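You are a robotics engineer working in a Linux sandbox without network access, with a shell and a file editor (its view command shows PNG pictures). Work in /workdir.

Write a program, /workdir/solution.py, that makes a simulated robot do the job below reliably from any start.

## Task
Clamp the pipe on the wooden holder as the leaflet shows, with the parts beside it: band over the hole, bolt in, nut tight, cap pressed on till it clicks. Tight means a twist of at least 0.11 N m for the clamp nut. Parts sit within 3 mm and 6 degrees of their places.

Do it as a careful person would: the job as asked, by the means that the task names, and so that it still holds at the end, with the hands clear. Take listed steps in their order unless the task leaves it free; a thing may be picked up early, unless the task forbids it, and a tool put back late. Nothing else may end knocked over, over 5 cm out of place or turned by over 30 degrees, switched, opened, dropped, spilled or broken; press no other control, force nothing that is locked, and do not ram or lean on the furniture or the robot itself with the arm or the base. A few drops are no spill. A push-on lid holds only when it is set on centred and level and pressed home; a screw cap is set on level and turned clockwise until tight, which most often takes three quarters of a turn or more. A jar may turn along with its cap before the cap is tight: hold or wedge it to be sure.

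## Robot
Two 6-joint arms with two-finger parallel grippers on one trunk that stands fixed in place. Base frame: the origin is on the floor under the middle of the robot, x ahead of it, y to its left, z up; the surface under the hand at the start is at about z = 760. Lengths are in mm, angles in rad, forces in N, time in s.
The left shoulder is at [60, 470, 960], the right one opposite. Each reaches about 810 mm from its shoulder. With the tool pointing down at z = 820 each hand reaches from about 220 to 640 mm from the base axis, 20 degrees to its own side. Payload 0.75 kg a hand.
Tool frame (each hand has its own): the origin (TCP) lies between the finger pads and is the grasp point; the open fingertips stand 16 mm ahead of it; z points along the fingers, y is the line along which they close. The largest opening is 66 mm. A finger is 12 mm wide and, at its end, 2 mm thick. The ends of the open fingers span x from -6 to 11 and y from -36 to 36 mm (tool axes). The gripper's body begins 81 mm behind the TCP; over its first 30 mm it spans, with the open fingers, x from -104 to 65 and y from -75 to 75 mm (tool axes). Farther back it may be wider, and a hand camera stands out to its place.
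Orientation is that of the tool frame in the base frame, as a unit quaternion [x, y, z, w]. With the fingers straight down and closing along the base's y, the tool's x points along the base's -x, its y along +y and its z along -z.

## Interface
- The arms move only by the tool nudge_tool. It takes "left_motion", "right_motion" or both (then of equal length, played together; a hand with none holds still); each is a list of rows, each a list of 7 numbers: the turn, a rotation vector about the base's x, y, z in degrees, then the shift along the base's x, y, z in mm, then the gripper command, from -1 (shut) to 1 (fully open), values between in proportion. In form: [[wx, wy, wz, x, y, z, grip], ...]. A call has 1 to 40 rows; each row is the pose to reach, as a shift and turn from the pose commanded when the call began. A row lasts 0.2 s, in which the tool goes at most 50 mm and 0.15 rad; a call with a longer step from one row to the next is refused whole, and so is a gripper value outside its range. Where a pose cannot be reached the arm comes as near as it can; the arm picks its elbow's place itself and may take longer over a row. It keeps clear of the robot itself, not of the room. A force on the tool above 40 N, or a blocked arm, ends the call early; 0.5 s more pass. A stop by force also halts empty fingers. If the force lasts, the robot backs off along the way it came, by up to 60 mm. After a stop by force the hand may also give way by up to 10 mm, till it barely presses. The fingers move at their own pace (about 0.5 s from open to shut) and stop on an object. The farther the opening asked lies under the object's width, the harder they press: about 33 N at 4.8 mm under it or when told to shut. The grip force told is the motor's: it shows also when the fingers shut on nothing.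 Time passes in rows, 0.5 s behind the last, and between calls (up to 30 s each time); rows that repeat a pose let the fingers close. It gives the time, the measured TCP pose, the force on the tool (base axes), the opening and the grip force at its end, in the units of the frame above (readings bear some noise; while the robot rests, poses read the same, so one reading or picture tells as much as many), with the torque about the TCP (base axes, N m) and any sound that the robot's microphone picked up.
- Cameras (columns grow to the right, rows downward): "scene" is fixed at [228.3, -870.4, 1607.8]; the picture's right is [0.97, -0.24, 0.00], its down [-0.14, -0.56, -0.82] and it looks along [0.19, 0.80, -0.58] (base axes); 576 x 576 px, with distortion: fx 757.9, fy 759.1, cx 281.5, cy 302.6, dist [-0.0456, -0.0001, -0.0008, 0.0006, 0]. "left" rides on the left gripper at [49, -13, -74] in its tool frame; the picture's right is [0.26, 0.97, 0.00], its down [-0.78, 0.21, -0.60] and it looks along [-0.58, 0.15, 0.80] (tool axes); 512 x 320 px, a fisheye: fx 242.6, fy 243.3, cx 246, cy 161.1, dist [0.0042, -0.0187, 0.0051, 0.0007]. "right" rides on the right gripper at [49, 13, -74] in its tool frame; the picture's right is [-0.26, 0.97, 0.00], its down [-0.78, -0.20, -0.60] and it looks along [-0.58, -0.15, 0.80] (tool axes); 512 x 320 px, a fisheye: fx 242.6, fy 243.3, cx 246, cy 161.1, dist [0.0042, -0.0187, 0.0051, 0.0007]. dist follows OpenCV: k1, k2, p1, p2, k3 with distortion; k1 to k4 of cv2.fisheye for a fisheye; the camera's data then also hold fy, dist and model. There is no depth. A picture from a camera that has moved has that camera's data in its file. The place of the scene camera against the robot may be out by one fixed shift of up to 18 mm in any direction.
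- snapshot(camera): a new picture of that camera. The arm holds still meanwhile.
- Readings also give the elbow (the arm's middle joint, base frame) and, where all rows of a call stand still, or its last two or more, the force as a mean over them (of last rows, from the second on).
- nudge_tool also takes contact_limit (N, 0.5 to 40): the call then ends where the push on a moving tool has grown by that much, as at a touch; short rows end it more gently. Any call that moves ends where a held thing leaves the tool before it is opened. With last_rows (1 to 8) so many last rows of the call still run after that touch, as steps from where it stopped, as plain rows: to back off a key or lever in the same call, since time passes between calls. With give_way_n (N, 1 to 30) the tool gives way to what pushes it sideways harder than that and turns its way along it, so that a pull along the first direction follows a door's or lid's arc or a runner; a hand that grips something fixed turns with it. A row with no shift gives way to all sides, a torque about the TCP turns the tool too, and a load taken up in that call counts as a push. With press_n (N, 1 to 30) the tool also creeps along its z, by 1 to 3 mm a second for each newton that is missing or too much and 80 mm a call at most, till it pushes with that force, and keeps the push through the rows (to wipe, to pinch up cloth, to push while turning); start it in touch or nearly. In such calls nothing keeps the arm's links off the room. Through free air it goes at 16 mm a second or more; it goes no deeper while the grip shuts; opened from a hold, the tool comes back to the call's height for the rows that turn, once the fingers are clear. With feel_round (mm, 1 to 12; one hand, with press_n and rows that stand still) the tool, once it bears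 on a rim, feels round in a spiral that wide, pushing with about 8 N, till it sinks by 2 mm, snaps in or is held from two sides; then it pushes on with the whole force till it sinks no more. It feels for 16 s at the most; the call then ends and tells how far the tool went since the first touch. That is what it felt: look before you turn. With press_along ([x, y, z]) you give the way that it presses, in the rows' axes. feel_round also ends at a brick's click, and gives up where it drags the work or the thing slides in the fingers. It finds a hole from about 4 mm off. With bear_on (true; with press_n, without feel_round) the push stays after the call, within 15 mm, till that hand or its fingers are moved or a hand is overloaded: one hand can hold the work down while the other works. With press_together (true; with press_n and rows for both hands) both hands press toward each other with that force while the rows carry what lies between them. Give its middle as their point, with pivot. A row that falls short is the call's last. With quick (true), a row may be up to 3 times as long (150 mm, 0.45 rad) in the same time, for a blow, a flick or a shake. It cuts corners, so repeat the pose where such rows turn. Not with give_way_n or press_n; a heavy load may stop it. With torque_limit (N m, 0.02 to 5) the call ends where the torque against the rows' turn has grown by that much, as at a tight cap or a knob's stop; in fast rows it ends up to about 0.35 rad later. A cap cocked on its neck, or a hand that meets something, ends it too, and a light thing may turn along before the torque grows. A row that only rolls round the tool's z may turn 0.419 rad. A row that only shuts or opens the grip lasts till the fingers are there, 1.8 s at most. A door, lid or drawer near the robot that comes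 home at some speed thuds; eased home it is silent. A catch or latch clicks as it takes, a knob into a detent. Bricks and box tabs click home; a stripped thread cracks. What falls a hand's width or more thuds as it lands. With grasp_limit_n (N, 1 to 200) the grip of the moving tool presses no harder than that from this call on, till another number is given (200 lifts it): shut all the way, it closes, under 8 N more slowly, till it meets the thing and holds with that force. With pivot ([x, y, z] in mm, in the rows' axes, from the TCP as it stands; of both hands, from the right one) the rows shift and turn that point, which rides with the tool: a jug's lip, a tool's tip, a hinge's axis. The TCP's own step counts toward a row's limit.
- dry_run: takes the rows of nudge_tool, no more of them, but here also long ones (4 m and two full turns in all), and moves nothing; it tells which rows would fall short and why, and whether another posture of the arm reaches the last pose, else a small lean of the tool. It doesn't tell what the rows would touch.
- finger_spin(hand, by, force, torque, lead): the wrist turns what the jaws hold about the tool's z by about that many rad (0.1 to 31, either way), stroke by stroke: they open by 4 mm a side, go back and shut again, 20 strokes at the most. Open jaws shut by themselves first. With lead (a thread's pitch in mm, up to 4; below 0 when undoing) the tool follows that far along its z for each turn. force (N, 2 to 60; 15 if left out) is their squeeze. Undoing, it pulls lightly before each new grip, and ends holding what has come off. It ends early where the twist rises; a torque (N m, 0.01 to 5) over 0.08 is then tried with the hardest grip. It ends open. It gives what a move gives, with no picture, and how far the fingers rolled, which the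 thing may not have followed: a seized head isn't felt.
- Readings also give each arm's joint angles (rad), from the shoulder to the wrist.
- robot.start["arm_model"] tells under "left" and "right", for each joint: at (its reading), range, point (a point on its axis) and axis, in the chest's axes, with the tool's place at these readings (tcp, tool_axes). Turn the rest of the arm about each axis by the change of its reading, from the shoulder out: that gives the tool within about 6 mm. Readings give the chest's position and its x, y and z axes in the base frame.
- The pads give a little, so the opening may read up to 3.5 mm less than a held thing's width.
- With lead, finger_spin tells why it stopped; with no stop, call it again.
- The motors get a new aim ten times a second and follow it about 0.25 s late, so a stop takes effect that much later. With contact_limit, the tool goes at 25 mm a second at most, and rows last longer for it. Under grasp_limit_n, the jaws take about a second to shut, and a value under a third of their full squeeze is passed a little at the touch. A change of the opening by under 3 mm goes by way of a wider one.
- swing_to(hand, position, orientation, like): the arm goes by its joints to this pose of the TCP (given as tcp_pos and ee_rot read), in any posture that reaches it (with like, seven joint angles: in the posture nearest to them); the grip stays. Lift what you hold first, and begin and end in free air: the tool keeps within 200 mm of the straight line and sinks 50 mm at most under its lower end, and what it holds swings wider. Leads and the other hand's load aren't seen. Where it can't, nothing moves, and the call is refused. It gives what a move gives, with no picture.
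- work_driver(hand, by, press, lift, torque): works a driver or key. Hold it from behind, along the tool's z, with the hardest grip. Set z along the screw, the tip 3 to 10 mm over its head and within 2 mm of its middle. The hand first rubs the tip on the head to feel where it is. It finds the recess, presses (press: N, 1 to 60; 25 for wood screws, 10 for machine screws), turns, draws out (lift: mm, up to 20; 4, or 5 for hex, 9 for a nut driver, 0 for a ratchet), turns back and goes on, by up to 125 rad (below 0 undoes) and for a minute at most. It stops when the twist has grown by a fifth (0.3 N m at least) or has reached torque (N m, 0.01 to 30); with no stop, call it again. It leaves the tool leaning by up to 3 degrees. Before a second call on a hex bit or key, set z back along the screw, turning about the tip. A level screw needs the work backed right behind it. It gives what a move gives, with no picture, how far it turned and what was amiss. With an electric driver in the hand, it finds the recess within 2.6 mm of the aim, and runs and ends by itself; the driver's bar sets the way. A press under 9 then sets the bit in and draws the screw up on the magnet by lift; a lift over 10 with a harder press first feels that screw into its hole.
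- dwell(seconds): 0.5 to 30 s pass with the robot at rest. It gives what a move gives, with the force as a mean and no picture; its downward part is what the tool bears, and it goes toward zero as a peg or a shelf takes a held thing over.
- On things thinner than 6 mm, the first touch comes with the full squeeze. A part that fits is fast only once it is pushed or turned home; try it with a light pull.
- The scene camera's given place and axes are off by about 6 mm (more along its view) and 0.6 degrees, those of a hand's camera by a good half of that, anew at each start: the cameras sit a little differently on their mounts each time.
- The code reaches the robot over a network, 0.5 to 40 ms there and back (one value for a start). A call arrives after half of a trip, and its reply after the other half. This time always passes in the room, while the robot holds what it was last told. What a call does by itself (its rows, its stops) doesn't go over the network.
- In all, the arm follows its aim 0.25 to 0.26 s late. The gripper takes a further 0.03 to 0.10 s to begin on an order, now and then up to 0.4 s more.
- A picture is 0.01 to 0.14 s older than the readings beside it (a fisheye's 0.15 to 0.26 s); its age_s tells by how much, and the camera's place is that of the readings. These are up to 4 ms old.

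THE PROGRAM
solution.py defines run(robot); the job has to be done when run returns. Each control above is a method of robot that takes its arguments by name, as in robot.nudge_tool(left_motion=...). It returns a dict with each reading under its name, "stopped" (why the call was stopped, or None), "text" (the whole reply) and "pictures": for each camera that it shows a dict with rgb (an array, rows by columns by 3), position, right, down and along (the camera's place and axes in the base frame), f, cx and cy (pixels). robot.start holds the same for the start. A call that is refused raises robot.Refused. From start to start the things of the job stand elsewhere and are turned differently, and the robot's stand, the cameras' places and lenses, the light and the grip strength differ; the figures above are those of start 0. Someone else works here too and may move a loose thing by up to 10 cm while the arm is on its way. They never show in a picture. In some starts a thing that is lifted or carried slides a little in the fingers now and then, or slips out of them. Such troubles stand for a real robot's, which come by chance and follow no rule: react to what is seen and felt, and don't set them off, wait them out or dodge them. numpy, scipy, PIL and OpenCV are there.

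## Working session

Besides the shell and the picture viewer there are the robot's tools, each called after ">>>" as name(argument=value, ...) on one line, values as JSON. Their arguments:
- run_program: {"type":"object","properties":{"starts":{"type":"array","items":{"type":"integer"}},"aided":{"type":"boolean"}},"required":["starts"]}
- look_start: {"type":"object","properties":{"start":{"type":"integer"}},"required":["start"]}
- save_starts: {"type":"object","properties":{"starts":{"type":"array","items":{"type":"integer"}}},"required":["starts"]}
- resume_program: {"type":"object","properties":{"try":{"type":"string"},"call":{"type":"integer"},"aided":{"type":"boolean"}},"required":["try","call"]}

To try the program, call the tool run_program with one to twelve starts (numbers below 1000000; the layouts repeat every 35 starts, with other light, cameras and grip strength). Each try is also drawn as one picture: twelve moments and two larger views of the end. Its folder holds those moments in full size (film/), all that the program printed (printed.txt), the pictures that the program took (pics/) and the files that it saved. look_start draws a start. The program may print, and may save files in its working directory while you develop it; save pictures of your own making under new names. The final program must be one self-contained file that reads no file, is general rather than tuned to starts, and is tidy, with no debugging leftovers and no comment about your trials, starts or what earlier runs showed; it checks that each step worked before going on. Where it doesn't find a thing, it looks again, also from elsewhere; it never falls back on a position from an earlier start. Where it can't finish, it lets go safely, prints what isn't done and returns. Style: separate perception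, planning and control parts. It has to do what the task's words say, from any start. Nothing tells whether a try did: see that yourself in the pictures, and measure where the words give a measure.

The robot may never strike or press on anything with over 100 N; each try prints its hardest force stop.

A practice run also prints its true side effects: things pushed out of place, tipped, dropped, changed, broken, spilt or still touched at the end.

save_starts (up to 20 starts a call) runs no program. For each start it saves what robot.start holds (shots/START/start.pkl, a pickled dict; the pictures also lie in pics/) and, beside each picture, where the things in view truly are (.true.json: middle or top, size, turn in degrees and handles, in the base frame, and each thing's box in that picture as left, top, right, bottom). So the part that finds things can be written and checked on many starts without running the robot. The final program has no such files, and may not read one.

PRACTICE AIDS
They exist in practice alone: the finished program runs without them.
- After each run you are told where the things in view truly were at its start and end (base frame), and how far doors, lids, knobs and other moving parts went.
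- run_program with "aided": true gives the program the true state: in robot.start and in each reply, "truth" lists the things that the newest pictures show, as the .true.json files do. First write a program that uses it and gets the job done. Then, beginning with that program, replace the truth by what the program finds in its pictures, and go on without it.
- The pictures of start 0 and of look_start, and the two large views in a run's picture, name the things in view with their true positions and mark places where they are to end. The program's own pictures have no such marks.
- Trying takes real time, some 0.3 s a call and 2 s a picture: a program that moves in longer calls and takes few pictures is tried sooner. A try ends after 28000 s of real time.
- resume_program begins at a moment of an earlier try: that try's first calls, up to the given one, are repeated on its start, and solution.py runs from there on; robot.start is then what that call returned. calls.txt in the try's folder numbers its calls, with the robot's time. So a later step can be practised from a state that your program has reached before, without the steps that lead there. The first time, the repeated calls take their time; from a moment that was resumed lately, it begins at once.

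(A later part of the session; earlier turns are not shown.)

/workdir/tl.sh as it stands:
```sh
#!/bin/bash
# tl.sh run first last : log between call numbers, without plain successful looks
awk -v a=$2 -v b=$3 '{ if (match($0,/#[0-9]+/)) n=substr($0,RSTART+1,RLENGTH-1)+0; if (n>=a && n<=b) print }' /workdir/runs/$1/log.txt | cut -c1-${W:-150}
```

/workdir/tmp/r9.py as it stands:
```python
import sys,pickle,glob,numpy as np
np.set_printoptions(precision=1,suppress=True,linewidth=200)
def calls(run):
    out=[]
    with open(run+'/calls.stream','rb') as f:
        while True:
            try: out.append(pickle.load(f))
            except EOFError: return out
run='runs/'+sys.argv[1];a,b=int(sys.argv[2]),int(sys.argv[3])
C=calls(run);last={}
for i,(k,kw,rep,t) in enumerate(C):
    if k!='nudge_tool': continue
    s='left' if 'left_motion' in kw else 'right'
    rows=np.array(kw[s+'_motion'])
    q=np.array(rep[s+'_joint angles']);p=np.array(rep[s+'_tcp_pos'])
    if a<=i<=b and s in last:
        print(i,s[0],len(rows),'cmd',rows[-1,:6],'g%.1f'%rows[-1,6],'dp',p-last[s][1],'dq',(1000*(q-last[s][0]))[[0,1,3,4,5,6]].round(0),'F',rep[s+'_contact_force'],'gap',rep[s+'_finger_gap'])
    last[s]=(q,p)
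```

```bash
cd /workdir && W=150 ./tl.sh 030_start146 343 440 | grep -E "find|plan|Setback|MOVED|PICK|PUT|inspect|set_gap|review"; W=150 ./tl.sh 030_start146 0 47 | grep find; cat src/g_search.py; RAW=1 SC=1.3 COLS=3 ./py show.py runs/030_start146 174,176,186,188,239,241
```

```text
  #343 find nut 0.53 ('(127 -336 8)', 'T', '(-97 127 4)') n6
  #349 inspect 0.00
  #349 find nut 0.53 ('(127 -336 8)', 'T', '(-97 127 4)') n6
  #355 inspect 0.00
  #364 find nut 0.34 ('(-57 138 25)', 'T', '(-97 127 4)') n4
  #383 find nut 0.59 ('(-97 127 0)', 'T', '(-97 127 4)') n8
  #388 inspect 1.29
  #388 plan nut ('left', 0, '(-150 89 0)')
PICK left nut #388 t1119
  #398 set_gap l 13.7 f 26.1
PUT_DOWN left #400 t1136
  #412 inspect 1.43
  #412 plan nut ('right', 1, False)
PICK right nut #412 t1163
  #427 set_gap r 13.5 f 26.5
  #28 find band 0.77 ('(119 -165 16)', 'T', '(102 -164 13)') n8
  #28 find cap 0.82 ('(7 -200 0)', 'T', '(7 -199 13)') n8
  #28 find socket 0.70 ('(-110 26 0)', 'T', '(-111 26 32)') n8
  #28 find bolt 0.84 ('(-70 -166 0)', 'T', '(-71 -166 15)') n8
  #28 find nut 0.54 ('(-72 -166 0)', 'T', '(-74 72 4)') n8
  #28 find nut 0.51 ('(-73 71 0)', 'T', '(-74 72 4)') n8
  #47 find nut 0.56 ('(116 -333 0)', 'T', '(-74 72 4)') n16

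# ======================================================================================
# Perception: searching the table
# ======================================================================================

PALE_TOPS = {'band': (13, 26), 'cap': (16, 26), 'socket': (9.5, 64), 'bolt': (10, 5),
             'nut': (7.7, 8)}   # the radius and height of what stands out from the wood


class Survey:
    """Pictures of the table or the board, laid onto one grid in which pale things stand out from the wood."""

    CELL = 2.0

    def __init__(self, belief, middle, reach, on_board=False):
        self.belief, self.pictures, self.on_board = belief, [], on_board
        self.floor = TABLE_Z + BOARD_Z * on_board
        self.corner = np.subtract(middle[:2], reach)
        count = np.int32(np.multiply(reach, (2, 2)) / self.CELL)
        self.cells = self.corner + self.CELL * np.moveaxis(np.indices(count), 0, -1)

    def add(self, *pictures):
        """Adds pictures, and places all of them by what is now known of the arms."""
        for picture in pictures:
            white = picture.rgb.min(2) > 245
            picture.glare = white.mean()
            picture.usable[cv2.blur(np.float32(white), (81, 81)) > 0.45] = 0
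            self.pictures.append(picture)
        for picture in self.pictures:
            picture.forget_maps()
            picture.at = self.belief.tool_at(picture.side, picture.joints) \
                @ self.belief.at(picture.camera, picture.side)

    def glare(self, side):
        """The share of a camera's pictures that is overexposed."""
        return np.mean([picture.glare for picture in self.pictures if picture.side == side] or 0)

    def over_board(self, places):
        holder = self.belief.at('holder')
        return np.all(np.abs((places - holder[:2, 3]) @ holder[:2, :2] - (-13, 20)) < (50, 131), -1)

    def open_places(self):
        """Points where a loose part may lie."""
        places = self.cells[6::12, 6::12].reshape(-1, 2)
        points = np.c_[places, np.full(len(places), self.floor + 10)]
        taken = self.over_board(places) != self.on_board
        if not self.on_board:
            taken |= self.over_board(places - (25, 0))
        if 'leaflet' in self.belief.known:
            x, y, _ = apply(self.belief.at(None, 'leaflet'), points).T
            taken |= (x > -85) & (y > -150)
        return points[~taken]

    def views_of(self, points):
        return sum((self.shown(picture, points, 340)[0] for picture in self.pictures), np.zeros(len(points)))

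    @staticmethod
    def shown(picture, points, within=400):
        """Which of these points the picture shows near and steep enough, and at which pixels."""
        local = apply(inverse(picture.at), points)
        pixels, far = picture.project(local), np.linalg.norm(local, axis=-1)
        steep = picture.at[2, 3] - points[..., 2] > 0.5 * far
        return picture.shows(pixels) & (far < within) & steep, pixels

    def layer(self, picture, height, image):
        """One of a picture's features on the grid at a height, and where it is shown."""
        points = np.dstack([self.cells, np.full(self.cells.shape[:2], self.floor + height)])
        shown, pixels = self.shown(picture, points)
        return picture.sample(image, pixels), shown

    def standing_out(self, name):
        """How much each cell looks like the part's middle, over all pictures."""
        radius, height = np.divide(PALE_TOPS[name], (self.CELL, 1))
        size = 2 * int(0.8 * radius) + 1
        disc = cv2.getStructuringElement(cv2.MORPH_ELLIPSE, (size, size))
        ring = np.round(circle(0, 0, 0, 1.25 * radius + 2)[:8, :2]).astype(int)
        total, views = 0.0, 0.7
        for picture in self.pictures:
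            grey, shown = self.layer(picture, height, picture.grey)
            shown = cv2.erode(np.uint8(shown), disc)
            soft = cv2.blur(grey, (3, 3))
            around = np.sort([np.roll(soft, step, (0, 1)) for step in ring], 0)
            inside = np.minimum(cv2.filter2D(grey, -1, disc / disc.sum()), 0.09)
            gain = inside - around[3 if name == 'band' else 5]
            gain = cv2.dilate(np.maximum(gain, 0), np.ones((3, 3), np.uint8))
            total, views = total + shown * gain / (gain + 0.06), views + shown
        return cv2.GaussianBlur(total / views, (0, 0), 1.0)

    def taken(self, name):
        """Balls that fill the other things, as far as they stand out over the floor."""
        found = np.vstack([np.c_[apply(self.belief.at(other), bulk[:, :3]), bulk[:, 3]]
                           for other, bulk in BULK.items() if other != name and other in self.belief.known])
        return found[found[:, 2] + found[:, 3] > self.floor + 3]

    def has_room(self, name, at):
        """Whether a part can be at a pose, or would be inside another thing there."""
        own, taken = BULK[name], self.taken(name)
        apart = np.linalg.norm(apply(at, own[:, :3])[:, None] - taken[:, :3], axis=2)
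        return np.all(apart > 0.6 * own[:, 3:] + 0.8 * np.minimum(taken[:, 3], 17))

    def candidates(self, name, shunned, count):
        """The likeliest places of a part, away from other things and from shunned places."""
        score, places = self.standing_out(name), []
        score[self.over_board(self.cells) != self.on_board] = 0
        for x, y, _, radius in [*self.taken(name), *((*p, self.floor, 4) for p in shunned)]:
            self._blank(score, (x, y), radius + 0.5 * PALE_TOPS[name][0])
        while len(places) < count and score.max() > max(0.15, 0.55 * places[0][0] if places else 0):
            cell = np.unravel_index(score.argmax(), score.shape)
            places.append((score[cell], self.cells[cell]))
            self._blank(score, self.cells[cell], 2.2 * PALE_TOPS[name][0])
        return places

    def _blank(self, score, place, radius):
        row, col = np.round((place - self.corner) / self.CELL)
        cv2.circle(score, (int(col), int(row)), int(radius / self.CELL), 0, -1)

    def find(self, name, shunned=(), ways=slice(None), count=3):
        """(worth, pose) of the place and pose that suit the pictures best."""
        belief, best = self.belief, (0.0, None)
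        things = [(belief.at(other), SHAPES[other]) for other in SHAPES
                  if other != name and other in belief.known]
        for score, place in self.candidates(name, shunned, count):
            top = np.r_[place, self.floor + PALE_TOPS[name][1]]
            rim = np.vstack([top, circle(*top, 35 if name == 'band' else 16)])
            pictures = sorted((p for p in self.pictures if self.shown(p, top)[0]),
                              key=lambda p: np.linalg.norm(p.at[:3, 3] - top)
                              / self.shown(p, rim)[0].mean() ** 2)[:3]
            if not pictures:
                continue
            first, fits = pictures[0], []
            back = inverse(first.at)
            for way in range(len(RESTS[name]))[ways]:
                guesses = resting_poses(name, *place, self.floor, slice(way, way + 1))
                cov = sliding(guesses[0], 14 if name == 'band' else 3.5, 13)
                fits += best_fits(first, SHAPES[name], back @ guesses, cov,
                                  [(back @ at, solids) for at, solids in things])[:len(guesses)]
            for fit in fits:
                at = first.at @ fit.at
                if not self.has_room(name, at):
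                    continue
                others = [(inverse(at) @ there, solids) for there, solids in things]
                seen = [fit] + [locate(p, SHAPES[name], inverse(p.at) @ at, sliding(at, 2.5, 5), others,
                                       tries=500, keep=1) for p in pictures[1:]]
                support = (sum(f.support * f.count for f in seen) + 0.2 * 30) \
                    / (sum(f.count for f in seen) + 30)
                best = max(best, (support + 0.4 * score, at), key=lambda b: b[0])
            for picture in pictures:
                picture.forget_maps()
        return best

    def bare_wood(self):
        """A function that tells how far places are from anything not seen to be bare wood."""
        wood, views = 0.0, 0.01
        for picture in self.pictures:
            (light, _), (grey, shown) = (self.layer(picture, 0, image) for image in (picture.light, picture.grey))
            if shown.any():
                white = light > 1.2
                weight = shown * np.where(white, 0.2, 1)
                wood = wood + weight * (white | (grey < 0.35 * np.percentile(grey[shown], 30)))
                views = views + weight
        clear = cv2.medianBlur(np.uint8(wood / views > 0.45), 7)
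        room = cv2.distanceTransform(np.pad(clear, 1), cv2.DIST_L2, 3)[1:-1, 1:-1] * self.CELL
        corner, last = self.corner, np.subtract(room.shape, 1)
        return lambda places: room[tuple(np.clip((places - corner) / Survey.CELL, 0, last).astype(int).T)]
```

View /workdir/tmp/a.png

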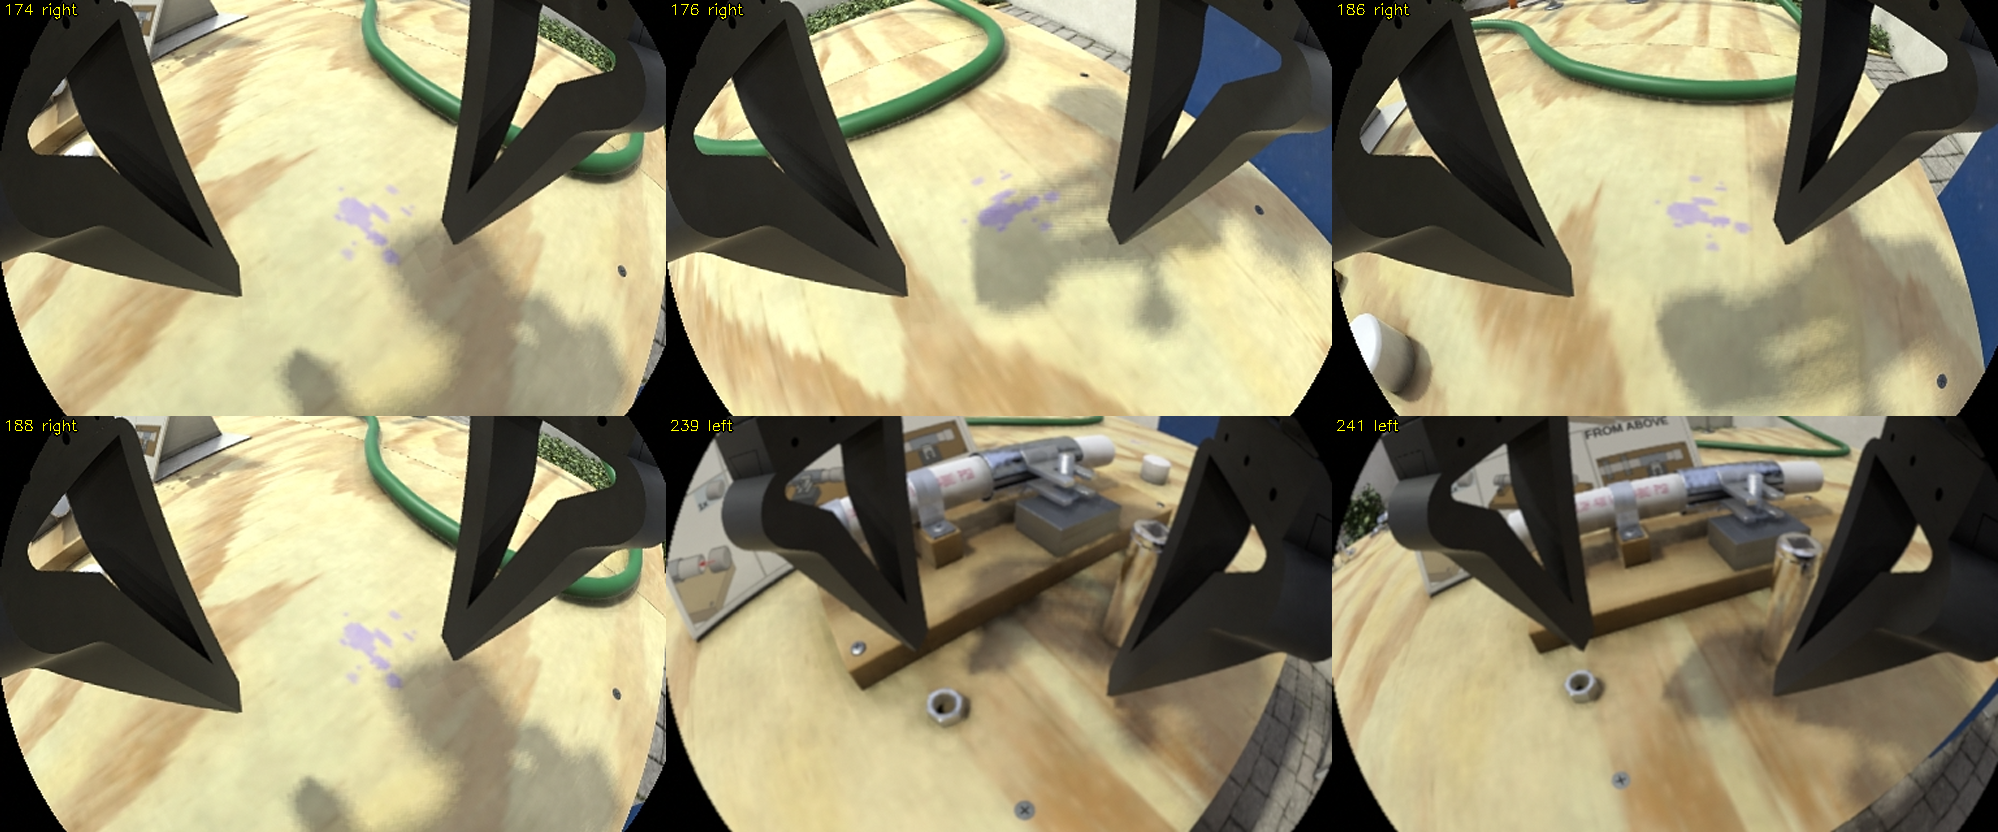

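```bash
cd /workdir && ./py tmp/r9.py 030_start146 474 500 | cut -c1-175;  W=150 ./tl.sh 030_start146 500 511 | grep nut
```

```text
474 r 1 cmd [ 0.7 -0.6 -0.1  2.2  2.7 11.1] g-0.3 dp [1.4 1.7 3.4] dq [  0.   0. -12.   0.   7.   0.] F [-5.5, -6.8, -1.5] gap 23.7
475 r 40 cmd [  4.9   5.4 -67.   -3.3   2.1  -1.3] g-0.3 dp [-1.4  3.3  5.3] dq [    0.     0.   -16.    17.    12. -5107.] F [-8.5, -10.4, 0.6] gap 23.7
476 r 1 cmd [-0.5 -0.6  7.3  0.1 -0.4 -0. ] g-0.3 dp [ 0.5  0.7 -0.2] dq [   0.    0.    0.    0.   -5. -129.] F [0.6, 0.9, 1.4] gap 23.7
477 r 1 cmd [-0.7  0.3 -0.  -1.7 -3.3 -5.2] g-0.3 dp [-1.3 -3.6 -6.6] dq [  0.   0.  21.  -7. -10.  -2.] F [2.3, 2.4, 0.6] gap 23.7
478 r 3 cmd [ 0.5 -0.4  0.1  1.9  2.4  3.6] g-1.0 dp [-0.2  0.2  1.7] dq [ 0.  0. -5.  2.  8.  0.] F [-5.0, -5.9, 0.0] gap 13.7
479 r 4 cmd [-1.3  0.2 -0.2 -0.4 -4.5  1.4] g-1.0 dp [-0.4 -3.3  0.9] dq [ 0.  0. -2. -9. 18.  0.] F [-6.6, -7.1, -1.1] gap 13.7
480 r 40 cmd [-4.6 -3.5 66.7  2.9 -1.3  1.1] g-1.0 dp [ 2.7 -0.8  4. ] dq [   3.    0.  -16.  -22.   12. 5121.] F [-1.5, -1.4, 0.4] gap 13.7
481 r 1 cmd [ 0.5  0.4 -7.3 -0.4  0.  -0. ] g-1.0 dp [-1.3  0.5 -0.1] dq [  0.   0.   0.   5.   2. 117.] F [-4.2, -4.3, 0.2] gap 13.7
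482 r 2 cmd [-0.  -0.1  0.9 -0.9  2.   3.9] g-0.3 dp [-0.2 -0.1  0.1] dq [0. 0. 0. 0. 1. 7.] F [-5.0, -4.5, -1.7] gap 23.5
485 r 1 cmd [  0.1   0.7   0.   -3.5  -1.  -10.4] g-0.3 dp [-1.8 -0.3 -9.8] dq [  0.   2.  32.   7. -34.  -5.] F [6.7, 9.1, -0.8] gap 23.5
486 r 40 cmd [  4.4   3.9 -67.1  -1.6   3.6   0.5] g-0.3 dp [-4.6  5.4  4.4] dq [    6.    -4.    -9.    22.     6. -5107.] F [-9.3, -10.0, 0.1] gap 23.5
487 r 1 cmd [-0.5 -0.4  7.3  0.1 -0.4 -0. ] g-0.3 dp [1.1 0.6 0.4] dq [  -2.    0.   -2.   -1.   -3. -129.] F [1.4, 2.9, 1.0] gap 23.5
488 r 1 cmd [-0.7 -0.7 -0.3  0.1 -1.6 -0.1] g-0.3 dp [ 1.3 -2.9 -2.5] dq [  0.   0.   9. -14.  -3.   0.] F [4.8, 6.3, -0.1] gap 23.5
489 r 1 cmd [ 0.5 -0.4 -0.   1.7  2.1  2.6] g-0.3 dp [0.5 1.8 4. ] dq [  2.   0. -12.   0.   6.   0.] F [2.4, 3.9, 1.2] gap 23.5
490 r 1 cmd [-0.6  0.3  0.  -2.  -2.3 -3.1] g-0.3 dp [-0.5  0.  -1.2] dq [ 3.  0.  2. -5. -1.  0.] F [2.4, 4.7, 1.1] gap 23.5
491 r 1 cmd [-0.3 -0.2 -0.  -0.3 -0.2 -0.5] g-0.3 dp [ 0.3 -1.5 -0.2] dq [ 0.  0.  1. -6.  3.  1.] F [-1.3, -2.1, 0.0] gap 23.5
492 r 1 cmd [ 0. -0. -0. -0. -0. -0.] g-0.3 dp [ 0.3 -0.4 -0.1] dq [ 0.  0.  0. -3.  2.  2.] F [-1.3, -1.5, 0.3] gap 23.5
493 r 3 cmd [ 0.4 -0.4  0.5  2.   2.6  6. ] g-1.0 dp [0.2 0.2 1.5] dq [ 0.  0. -5.  0.  5.  0.] F [-6.5, -7.1, -0.9] gap 0.0
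494 r 2 cmd [-0.  -0.  -0.   0.2  0.2  1.5] g-0.3 dp [0.2 0.3 1.7] dq [-2.  0. -5.  0.  4.  0.] F [-6.8, -6.3, -0.6] gap 23.8
495 r 1 cmd [-0.1  0.1 -0.1 -1.2 -1.6 -7.1] g-0.3 dp [-0.8  0.4 -5.7] dq [  2.   2.  17.   2. -23.   0.] F [5.3, 6.8, 1.8] gap 23.8
496 r 1 cmd [ 0.2 -0.3 -0.1  1.1  1.5  3. ] g-0.3 dp [-0.3 -0.4  1.5] dq [ 0. -2. -3.  0.  9.  0.] F [-7.2, -7.5, -1.1] gap 23.8
497 r 1 cmd [-0.2  0.2  0.  -1.2 -1.4 -3. ] g-0.3 dp [0.9 0.9 0.3] dq [ 0.  2. -2.  0. -5.  0.] F [2.9, 4.5, 0.6] gap 23.8
498 r 1 cmd [-0.3  0.3 -0.  -1.  -1.2 -1.9] g-0.3 dp [-0.7 -1.2 -1.8] dq [ 2. -2.  7. -4. -2.  0.] F [1.1, 3.2, 0.6] gap 24.1
499 r 3 cmd [ 0.5 -0.5  0.3  1.5  3.   4.9] g-1.0 dp [-0.4  1.   2.3] dq [ 0.  0. -7.  0.  7.  0.] F [-6.8, -7.4, -0.5] gap 0.0
500 r 2 cmd [ 0.  -0.   0.1 -0.3  0.8  2.3] g-0.3 dp [ 1.4 -0.4  0.8] dq [-2.  0. -3. -2.  1.  0.] F [-6.3, -7.2, -1.1] gap 24.1
TAKE_STOCK nut #504 t1394
  #507 r nut ok 0.58 n68 d0.5/0 (-38.6 29.6 62.5) t0 y20 E(1.7 0.2 -1.3) T t0 y259
  #509 r nut ok 0.54 n68 d0.6/4 (-38.9 29.7 62.6) t0 y26 E(1.5 0.4 -1.2) T t0 y259
  #511 r nut ok 0.45 n51 d0.5/0 (-37.6 30.2 61.0) t0 y20 E(2.7 1.0 -2.9) T t0 y259
  #511 review {'band': np.True_, 'bolt': np.True_, 'nut': np.True_}
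```

```bash
cd /workdir && ls && wc -l src/*.py && diff -r src tmp/src_028; cmp solution.py tmp/solution_028_good.py; ls runs | tail -25
```

```text
__pycache__
build.py
dev.py
drops.json
holder_true.json
hooks.py
leaflet_true.json
lib0.py
lint.py
mont.py
pics
py
runs
shots
show.py
sm.sh
solution.py
src
start0
tl.sh
tmp
vis0.py
x1.py
x2.py
x3.py
x4.py
x5.py
x6.py
x7.py
x8.py
x9.py
    95 src/a_geometry.py
   399 src/b_fit.py
   173 src/c_models.py
    66 src/d_kinematics.py
   114 src/e_belief.py
   232 src/f_eyes.py
   164 src/g_search.py
   182 src/h_plan.py
   215 src/i_grasp.py
   252 src/k_control.py
   131 src/m_handling.py
   198 src/m_scout.py
   148 src/m_spanner.py
   484 src/n_job.py
  2853 total
diff -r src/c_models.py tmp/src_028/c_models.py
16,17c16,17
<                     Stroke([at(-1.16, 0, TIP_Z), at(-24.5, 6.3, -50)], s * X, DARK, 2.5),
<                     Stroke([at(8.16, 2.75, TIP_Z), at(15.65, 17.84, -20)], s * -X, DARK, 2.0)]
---
>                     Stroke([at(-1.16, 0, TIP_Z), at(-24.5, 6.3, -50)], s * -X, DARK, 2.5),
>                     Stroke([at(8.16, 2.75, TIP_Z), at(15.65, 17.84, -20)], s * X, DARK, 2.0)]
028_start86
028_start91
028_start93
028_start96
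028_start98
029_start107
029_start109
029_start110
029_start111
029_start116
029_start117
029_start123
029_start129
029_start130
029_start135
030_start140
030_start141
030_start142
030_start143
030_start144
030_start145
030_start146
030_start147
030_start148
030_start149
```

```bash
cd /workdir && cat src/a_geometry.py src/c_models.py src/e_belief.py
```

```text
"""Clamp the pipe on the wooden holder: band over the hole, bolt in, nut tight, cap on.

The program has five parts: geometry, perception, planning, control and the job itself.
Lengths are in mm and angles in rad unless a name says degrees; poses are 4 x 4 matrices.
"""
import itertools

import cv2
import numpy as np
from scipy.spatial import ConvexHull
from scipy.spatial.transform import Rotation

# ======================================================================================
# Geometry
# ======================================================================================

X, Y, Z = np.eye(3)
DEG = np.pi / 180


def unit(v):
    v = np.asarray(v, float)
    return v / (np.linalg.norm(v, axis=-1, keepdims=True) + 1e-12)


def turn(rotvec):
    return cv2.Rodrigues(np.asarray(rotvec, float))[0]


def rotvec_of(rot):
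    return Rotation.from_matrix(rot).as_rotvec()


def pose(pos=(0, 0, 0), rot=None):
    t = np.eye(4)
    t[:3, 3] = pos
    if rot is not None:
        t[:3, :3] = rot
    return t


def spin(axis, angle):
    return pose(rot=turn(np.asarray(axis, float) * angle))


def inverse(t):
    return pose(-t[:3, :3].T @ t[:3, 3], t[:3, :3].T)


def apply(t, points):
    return np.asarray(points, float) @ t[:3, :3].T + t[:3, 3]


def twist_pose(d):
    """The pose of a small motion given as (shift, rotation vector)."""
    return pose(d[:3], turn(d[3:]))


def twist_of(t):
    return np.r_[t[:3, 3], rotvec_of(t[:3, :3])]


def skew(v):
    return np.array([[0, -v[2], v[1]], [v[2], 0, -v[0]], [-v[1], v[0], 0]])


def adjoint(t):
    """Carries a small motion from the frame t into the frame that t is given in."""
    rot = t[:3, :3]
    return np.block([[rot, skew(t[:3, 3]) @ rot], [np.zeros((3, 3)), rot]])


def spread(shift, degrees):
    """Covariance of a pose from its standard deviations in mm and degrees."""
    return np.diag(np.r_[np.ones(3) * shift, np.ones(3) * DEG * degrees] ** 2)


def carried(t, cov):
    a = adjoint(t)
    return a @ cov @ a.T


def wrap(angle, period=2 * np.pi):
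    return (angle + period / 2) % period - period / 2


def yaw_of(t):
    return np.arctan2(t[1, 0] - t[0, 1], t[0, 0] + t[1, 1])


def slerp(a, b, s):
    """The pose at the share s of the straight way from a to b."""
    rot = turn(s * rotvec_of(b[:3, :3] @ a[:3, :3].T)) @ a[:3, :3]
    return pose(a[:3, 3] + s * (b[:3, 3] - a[:3, 3]), rot)


# ======================================================================================
# Perception: the shapes of the fingers and of the things of the job
# ======================================================================================

TIP_Z = 16.3   # the fingertips' end, in the tool frame


def finger_edges(gap):
    """The outline of both fingers as the hand's camera sees it, in the tool frame."""
    strokes = []
    for s in (-1, 1):
        def at(x, out, z):
            return x, s * (gap / 2 + out), z
        strokes += [Stroke([at(7.2, 0, TIP_Z), at(-0.2, 0, TIP_Z)], s * -Z, DARK, 1.0),
                    Stroke([at(-1.16, 0, TIP_Z), at(-24.5, 6.3, -50)], s * X, DARK, 2.5),
                    Stroke([at(8.16, 2.75, TIP_Z), at(15.65, 17.84, -20)], s * -X, DARK, 2.0)]
    return strokes


def finger_pieces(gap):
    """The corners of the convex pieces of both fingers, in the tool frame."""
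    blade = [(8.2, 0, TIP_Z), (8.2, 2.8, TIP_Z), (-1.2, 0, TIP_Z), (-1.2, 2.8, TIP_Z),
             (-28, 7.2, -60), (20, 6, -40), (19.8, 26.2, -40), (-10, 30, -60)]
    knuckle = [(12 + 13 * np.cos(a), out, -52 + 13 * np.sin(a))
               for a in np.arange(8) * np.pi / 4 for out in (6, 36)]
    root = [(x, out, z) for x, z in ((-27, -58), (18, -58), (18, -80), (-27, -80))
            for out in (7, 45)]
    return [np.add(corners, (0, gap / 2, 0)) * (1, side, 1)
            for side in (-1, 1) for corners in (blade, knuckle, root)]


def hand_solids(gap):
    """A hand as it stands in the other camera's way."""
    body = [((-32, 66), (-34, 34), (-115, -66)), ((-32, 32), (-75, 75), (-115, -78)),
            ((-104, 38), (-38, 38), (-235, -81))]
    return [Hull(corners) for corners in finger_pieces(gap)] + [box(*b, weight=0) for b in body]


def mask_fingers(picture, mount, gap):
    """Marks the pixels that the fingers cover as unusable."""
    covered = np.zeros_like(picture.usable)
    for corners in finger_pieces(gap):
        points = np.vstack([(s * corners[:, None] + (1 - s) * corners).reshape(-1, 3)
                            for s in (0.25, 0.5)])
        pixels = picture.project(apply(inverse(mount), points))
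        cv2.fillConvexPoly(covered, cv2.convexHull(np.round(pixels).astype(np.int32)), 1)
    disc = cv2.getStructuringElement(cv2.MORPH_ELLIPSE, (7, 7))
    picture.usable[cv2.dilate(covered, disc) > 0] = 0


# The holder's frame lies on the table under the hole: y runs along the pipe toward its fixed
# end, x away from the robot. The band's frame is the same, but lies on the pipe's axis.
TABLE_Z = 760.0
PIPE_Z, PIPE_END, BLOCK_Z, BOARD_Z = 50.0, -79.2, 37.0, 17.5
ALONG_Y = spin(X, -np.pi / 2)
ON_PIPE = pose((0, 0, PIPE_Z))


def circle(x, y, z, radius, n=8):
    a = np.linspace(0, 2 * np.pi, n + 1)
    return np.c_[x + radius * np.cos(a), y + radius * np.sin(a), z + 0 * a]


def mark_on_pipe(radius, n):
    points = circle(0, 0, 0, radius, n)
    points[:, 2] = PIPE_Z + np.sqrt(13.75 ** 2 - points[:, 0] ** 2)
    return points


HOLDER = [
    Cylinder(13.6, PIPE_END, 70, ON_PIPE @ ALONG_Y, PALE, rims=(True, False)),
    Cylinder(13.6, 88, 120, ON_PIPE @ ALONG_Y, PALE, rims=(False, False)),
    Cylinder(13.6, 70, 150, ON_PIPE @ ALONG_Y, weight=0),
    box((-59.9, -20.8), (-28.1, 28.1), (BOARD_Z, BLOCK_Z), kind=PALE, step=3),
    box((-62.1, 35.4), (-110.3, 150), (0, BOARD_Z), step=7, weight=0.7),
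    box((-28, 28), (70.2, 86.8), (BOARD_Z, 36.4), weight=0.7),
    box((-28, 28), (120.2, 136.8), (BOARD_Z, 36.4), weight=0.7),
    Stroke(mark_on_pipe(6.65, 16), Z, PLAIN, 3),
    Stroke(mark_on_pipe(1.75, 8), Z, DARK, 2),
    *(Stroke(circle(x, y, 18.2, 3.4), Z, PALE, 3) for x in (-53.2, 26.9) for y in (-101.4, 142)),
]


LUG_TIP, LUG_HALF, LUG_TOP, SLOT_END = -47.3, 14.6, 7.0, -27.8
BAND_Z, DROOP = 49.3, -5.4   # how the loose band hangs: its height, and its lugs' fall in degrees


def forked_lug(z0, z1, weight):
    style = dict(kind=PALE, step=2.5, weight=weight)
    prong = [(LUG_TIP, -LUG_HALF), (SLOT_END, -LUG_HALF), (SLOT_END, -5.2), (-43.2, -5.2),
             (LUG_TIP, -7.0)]
    return [Prism(prong, z0, z1, skip=(1,), **style),
            Prism([(x, -y) for x, y in prong[::-1]], z0, z1, skip=(2,), **style),
            box((SLOT_END, -14.5), (-LUG_HALF, LUG_HALF), (z0, z1), skip=(1, 3), **style),
            box((SLOT_END, -27), (-5.2, 5.2), (z0, z1), skip=(0, 1, 2), **style)]


BAND = [Cylinder(15.4, -38, 38, ALONG_Y, PALE, 3), *forked_lug(4.9, LUG_TOP, 1.0),
        *forked_lug(-LUG_TOP, -4.9, 0.7)]


def hexagon(across):
    a = np.arange(6) * np.pi / 3
    return across / np.sqrt(3) * np.c_[np.cos(a), np.sin(a)]


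# The small parts stand on the origins of their frames.
CAP_R, CAP_H, NUT_H, BOLT_H = 16.5, 27.0, 8.3, 30.0
CAP_SIDE = 24.7   # the height of the cap's wall, under its chamfer
CAP = [Cylinder(CAP_R, 0, CAP_SIDE, None, PALE, 3), Stroke(circle(0, 0, 0, 13.5, 24), Z, DARK, 3)]
NUT = [Prism(hexagon(14.3), 0, NUT_H, None, PALE, 2), *(Stroke(circle(0, 0, z, 4.8, 16), Z, DARK) for z in (0, NUT_H))]
BOLT = [Cylinder(10, 2.5, 5, None, PALE, 2.5, sides=False),
        box((-4.8, 4.8), (-4.8, 4.8), (5, 10), weight=0),
        Cylinder(4.7, 10, BOLT_H - 1, None, PALE, 2, rims=(False, False)),
        Stroke(circle(0, 0, BOLT_H, 3.8, 16), Z, PALE, 1.5)]
SOCKET = [Cylinder(9.5, 0, 63, None, PLAIN, 4, 0.6, rims=(True, False)),
          Stroke(circle(0, 0, 64, 9.3, 20), Z, PALE, 2.5)]

PAGE = pose((-72, 0, 2)) @ spin(Y, 30 * DEG) @ pose(rot=np.array([-Y, Z, -X]).T)
LEAFLET = [Stroke(apply(PAGE, [(x, y, 0) for x, y in corners]), PAGE[:3, 2], kind, 12, weight)
           for corners, kind, weight in (
               ([(-151, 0), (151, 0), (151, 212), (-151, 212), (-151, 0)], PALE, 1.0),
               ([(-140, 88), (140, 88)], PLAIN, 0.5))]
LEAFLET.append(Hull([(x, y, z) for x, z in ((-70, 0), (76, 0), (35, 184)) for y in (-150, 150)]))

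BOLT_X, BOLT_Z = SLOT_END - 6, BLOCK_Z + 1   # where the bolt stands when it is home in the slots
NUT_SEAT = PIPE_Z + LUG_TOP
THREAD_START = BOLT_Z + BOLT_H - 1.2         # the nut's height when it has just caught the thread
CAP_DEPTH = 18.6                             # how far the cap goes over the pipe
MOUTHS = {'band': pose(38 * Y), 'cap': spin(X, -np.pi / 2)}   # each with its y out of the part


def on_pipe(name, depth, rise=0.0, nose=0.0):
    """A part with its mouth so far over the pipe's end, raised, and tipped down."""
    return pose((0, PIPE_END + depth, PIPE_Z + rise)) @ spin(X, -nose * DEG) @ inverse(MOUTHS[name])


def depth_on_pipe(name, place):
    return (place @ MOUTHS[name])[1, 3] - PIPE_END


def is_on_pipe(name, place, depth):
    """Whether a part is in line with the pipe, and so far over its end."""
    mouth = place @ MOUTHS[name]
    return depth_on_pipe(name, place) > depth and np.hypot(mouth[0, 3], mouth[2, 3] - PIPE_Z) < 6 \
        and mouth[1, 1] > np.cos(16 * DEG)


SHAPES = {'holder': HOLDER, 'leaflet': LEAFLET, 'band': BAND, 'bolt': BOLT, 'nut': NUT, 'cap': CAP,
          'socket': SOCKET}
LOOSE = ('band', 'cap', 'socket', 'bolt', 'nut')

# The ways in which each part rests on the table, the usual one first, each with the number of
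# directions that it takes to try them all.
RESTS = {
    'band': [(pose((0, 0, 15.3)) @ spin(Y, -11 * DEG), 12)],
    'bolt': [(np.eye(4), 1), (pose((-12, 0, 10.6)) @ spin(Y, 101.4 * DEG), 12)],
    'nut': [(np.eye(4), 1), (pose((0, NUT_H / 2, 7.15)) @ spin(X, np.pi / 2), 12)],
    'cap': [(np.eye(4), 1), (pose((-CAP_H / 2, 0, CAP_R)) @ spin(Y, np.pi / 2), 12),
            (pose(CAP_H * Z) @ spin(Y, np.pi), 1)],
    'socket': [(np.eye(4), 1)],
}


def resting_poses(name, x, y, z=TABLE_Z, ways=slice(None)):
    return [pose((x, y, z)) @ spin(Z, 2 * np.pi * k / count) @ rest
            for rest, count in RESTS[name][ways] for k in range(count)]


def sliding(at, shift, degrees):
    """The covariance of a thing that rests on a level surface, in its own axes."""
    return carried(pose(rot=at[:3, :3].T), spread((shift, shift, 0.2), np.array([0.25, 0.25, degrees])))

# ======================================================================================
# Perception: one Kalman filter for the arms' hidden errors and the places of the things
# ======================================================================================

JOINT_OFFSETS = np.diag([20, 22, 25, 45, 30, 60.0]) ** 2 * 1e-6
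WOBBLE = spread(0.9, 0.3)   # what joint offsets leave unexplained; it changes with the posture
MOUNT_ERROR = spread(2.8, 0.35)
FIT_ERROR = spread(0.15, 0.15)


class Belief:
    """A tree of frames: each tool hangs on its arm, and cameras and things on any frame."""

    def __init__(self):
        self.slots, self.parents, self.values, self.joints = {}, {}, {}, {}
        self.cov, self.known = np.zeros((0, 0)), set()
        self.mounted = set()   # the parts that are on the holder, in place or not

    def add_arm(self, side, q, mount):
        self.joints[side] = q
        self.put(side + ' arm', None, np.zeros(6), JOINT_OFFSETS)
        self.put(side, side + ' arm', np.eye(4), WOBBLE)
        self.put(side + ' camera', side, mount, MOUNT_ERROR)

    def put(self, name, parent, value, cov):
        """Sets a frame anew, forgetting all that was known of it."""
        if name not in self.slots:
            self.slots[name] = slice(len(self.cov), len(self.cov) + 6)
            self.cov = np.pad(self.cov, (0, 6))
        slot = self.slots[name]
        self.known.add(name)
        self.parents[name], self.values[name] = parent, value
        self.cov[slot], self.cov[:, slot] = 0, 0
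        self.cov[slot, slot] = cov

    def loosen(self, name, cov):
        self.cov[self.slots[name], self.slots[name]] += cov

    def drop(self, name):
        """The thing is gone from its place, which is kept only as a hint where to search."""
        self.known.discard(name)
        self.mounted.discard(name)

    def reframe(self, name, change):
        """Moves a thing's own frame within the thing."""
        rate, slot = np.eye(len(self.cov)), self.slots[name]
        rate[slot, slot] = adjoint(inverse(change))
        self.cov = rate @ self.cov @ rate.T
        self.values[name] = self.values[name] @ change

    def moved(self, side, q):
        way = np.linalg.norm(q - self.joints[side])
        self.joints[side] = q
        kept, slot = np.exp(-way / 1.2 - min(way, 0.02)), self.slots[side]
        self.values[side] = twist_pose(kept * twist_of(self.values[side]))
        self.cov[slot] *= kept
        self.cov[:, slot] *= kept
        self.loosen(side, (1 - kept ** 2) * WOBBLE)

    def _trace(self, name):
        """A frame's pose in the base frame, and how it moves with the filter's state."""
        if name is None:
            return np.eye(4), np.zeros((6, len(self.cov)))
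        at, rate = self._trace(self.parents[name])
        if name.endswith(' arm'):
            side = name.split()[0]
            at, _, rate[:, self.slots[name]] = chain(side, self.joints[side] + self.values[name])
        else:
            at = at @ self.values[name]
            rate[:, self.slots[name]] = adjoint(at)
        return at, rate

    def _relation(self, frame, name):
        (a, rate_a), (b, rate_b) = self._trace(frame), self._trace(name)
        return inverse(a) @ b, adjoint(inverse(b)) @ (rate_b - rate_a)

    def at(self, name, frame=None):
        return self._relation(frame, name)[0]

    def doubt(self, name, frame=None):
        """The covariance of a thing's pose against a frame, in the thing's own axes."""
        rate = self._relation(frame, name)[1]
        return rate @ self.cov @ rate.T

    def hang(self, name, parent):
        """From now on the thing moves with this parent."""
        at, rate = self._relation(parent, name)
        change = np.eye(len(self.cov))
        change[self.slots[name]] = rate
        self.cov = change @ self.cov @ change.T
        self.parents[name], self.values[name] = parent, at

    def learn(self, frame, name, at, info, pull=np.zeros(6)):
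        """Takes in that the thing was found at this pose in the frame, with this information."""
        before, step = dict(self.values), np.zeros(len(self.cov))
        for _ in range(3):
            expected, rate = self._relation(frame, name)
            shared = self.cov @ rate.T
            gain = shared @ np.linalg.inv(np.eye(6) + info @ (rate @ shared + FIT_ERROR))
            step = gain @ (pull + info @ (twist_of(inverse(expected) @ at) + rate @ step))
            for key, slot in self.slots.items():
                self.values[key] = before[key] + step[slot] if key.endswith(' arm') \
                    else before[key] @ twist_pose(step[slot])
        self.cov -= gain @ info @ shared.T
        self.cov = (self.cov + self.cov.T) / 2

    def joints_for(self, side, tools):
        """The joint readings at which the tool truly stands at these poses."""
        return solve(side, np.asarray(tools) @ inverse(self.values[side])) \
            - self.values[side + ' arm']

    def tool_at(self, side, q):
        return forward(side, q + self.values[side + ' arm']) @ self.values[side]
```

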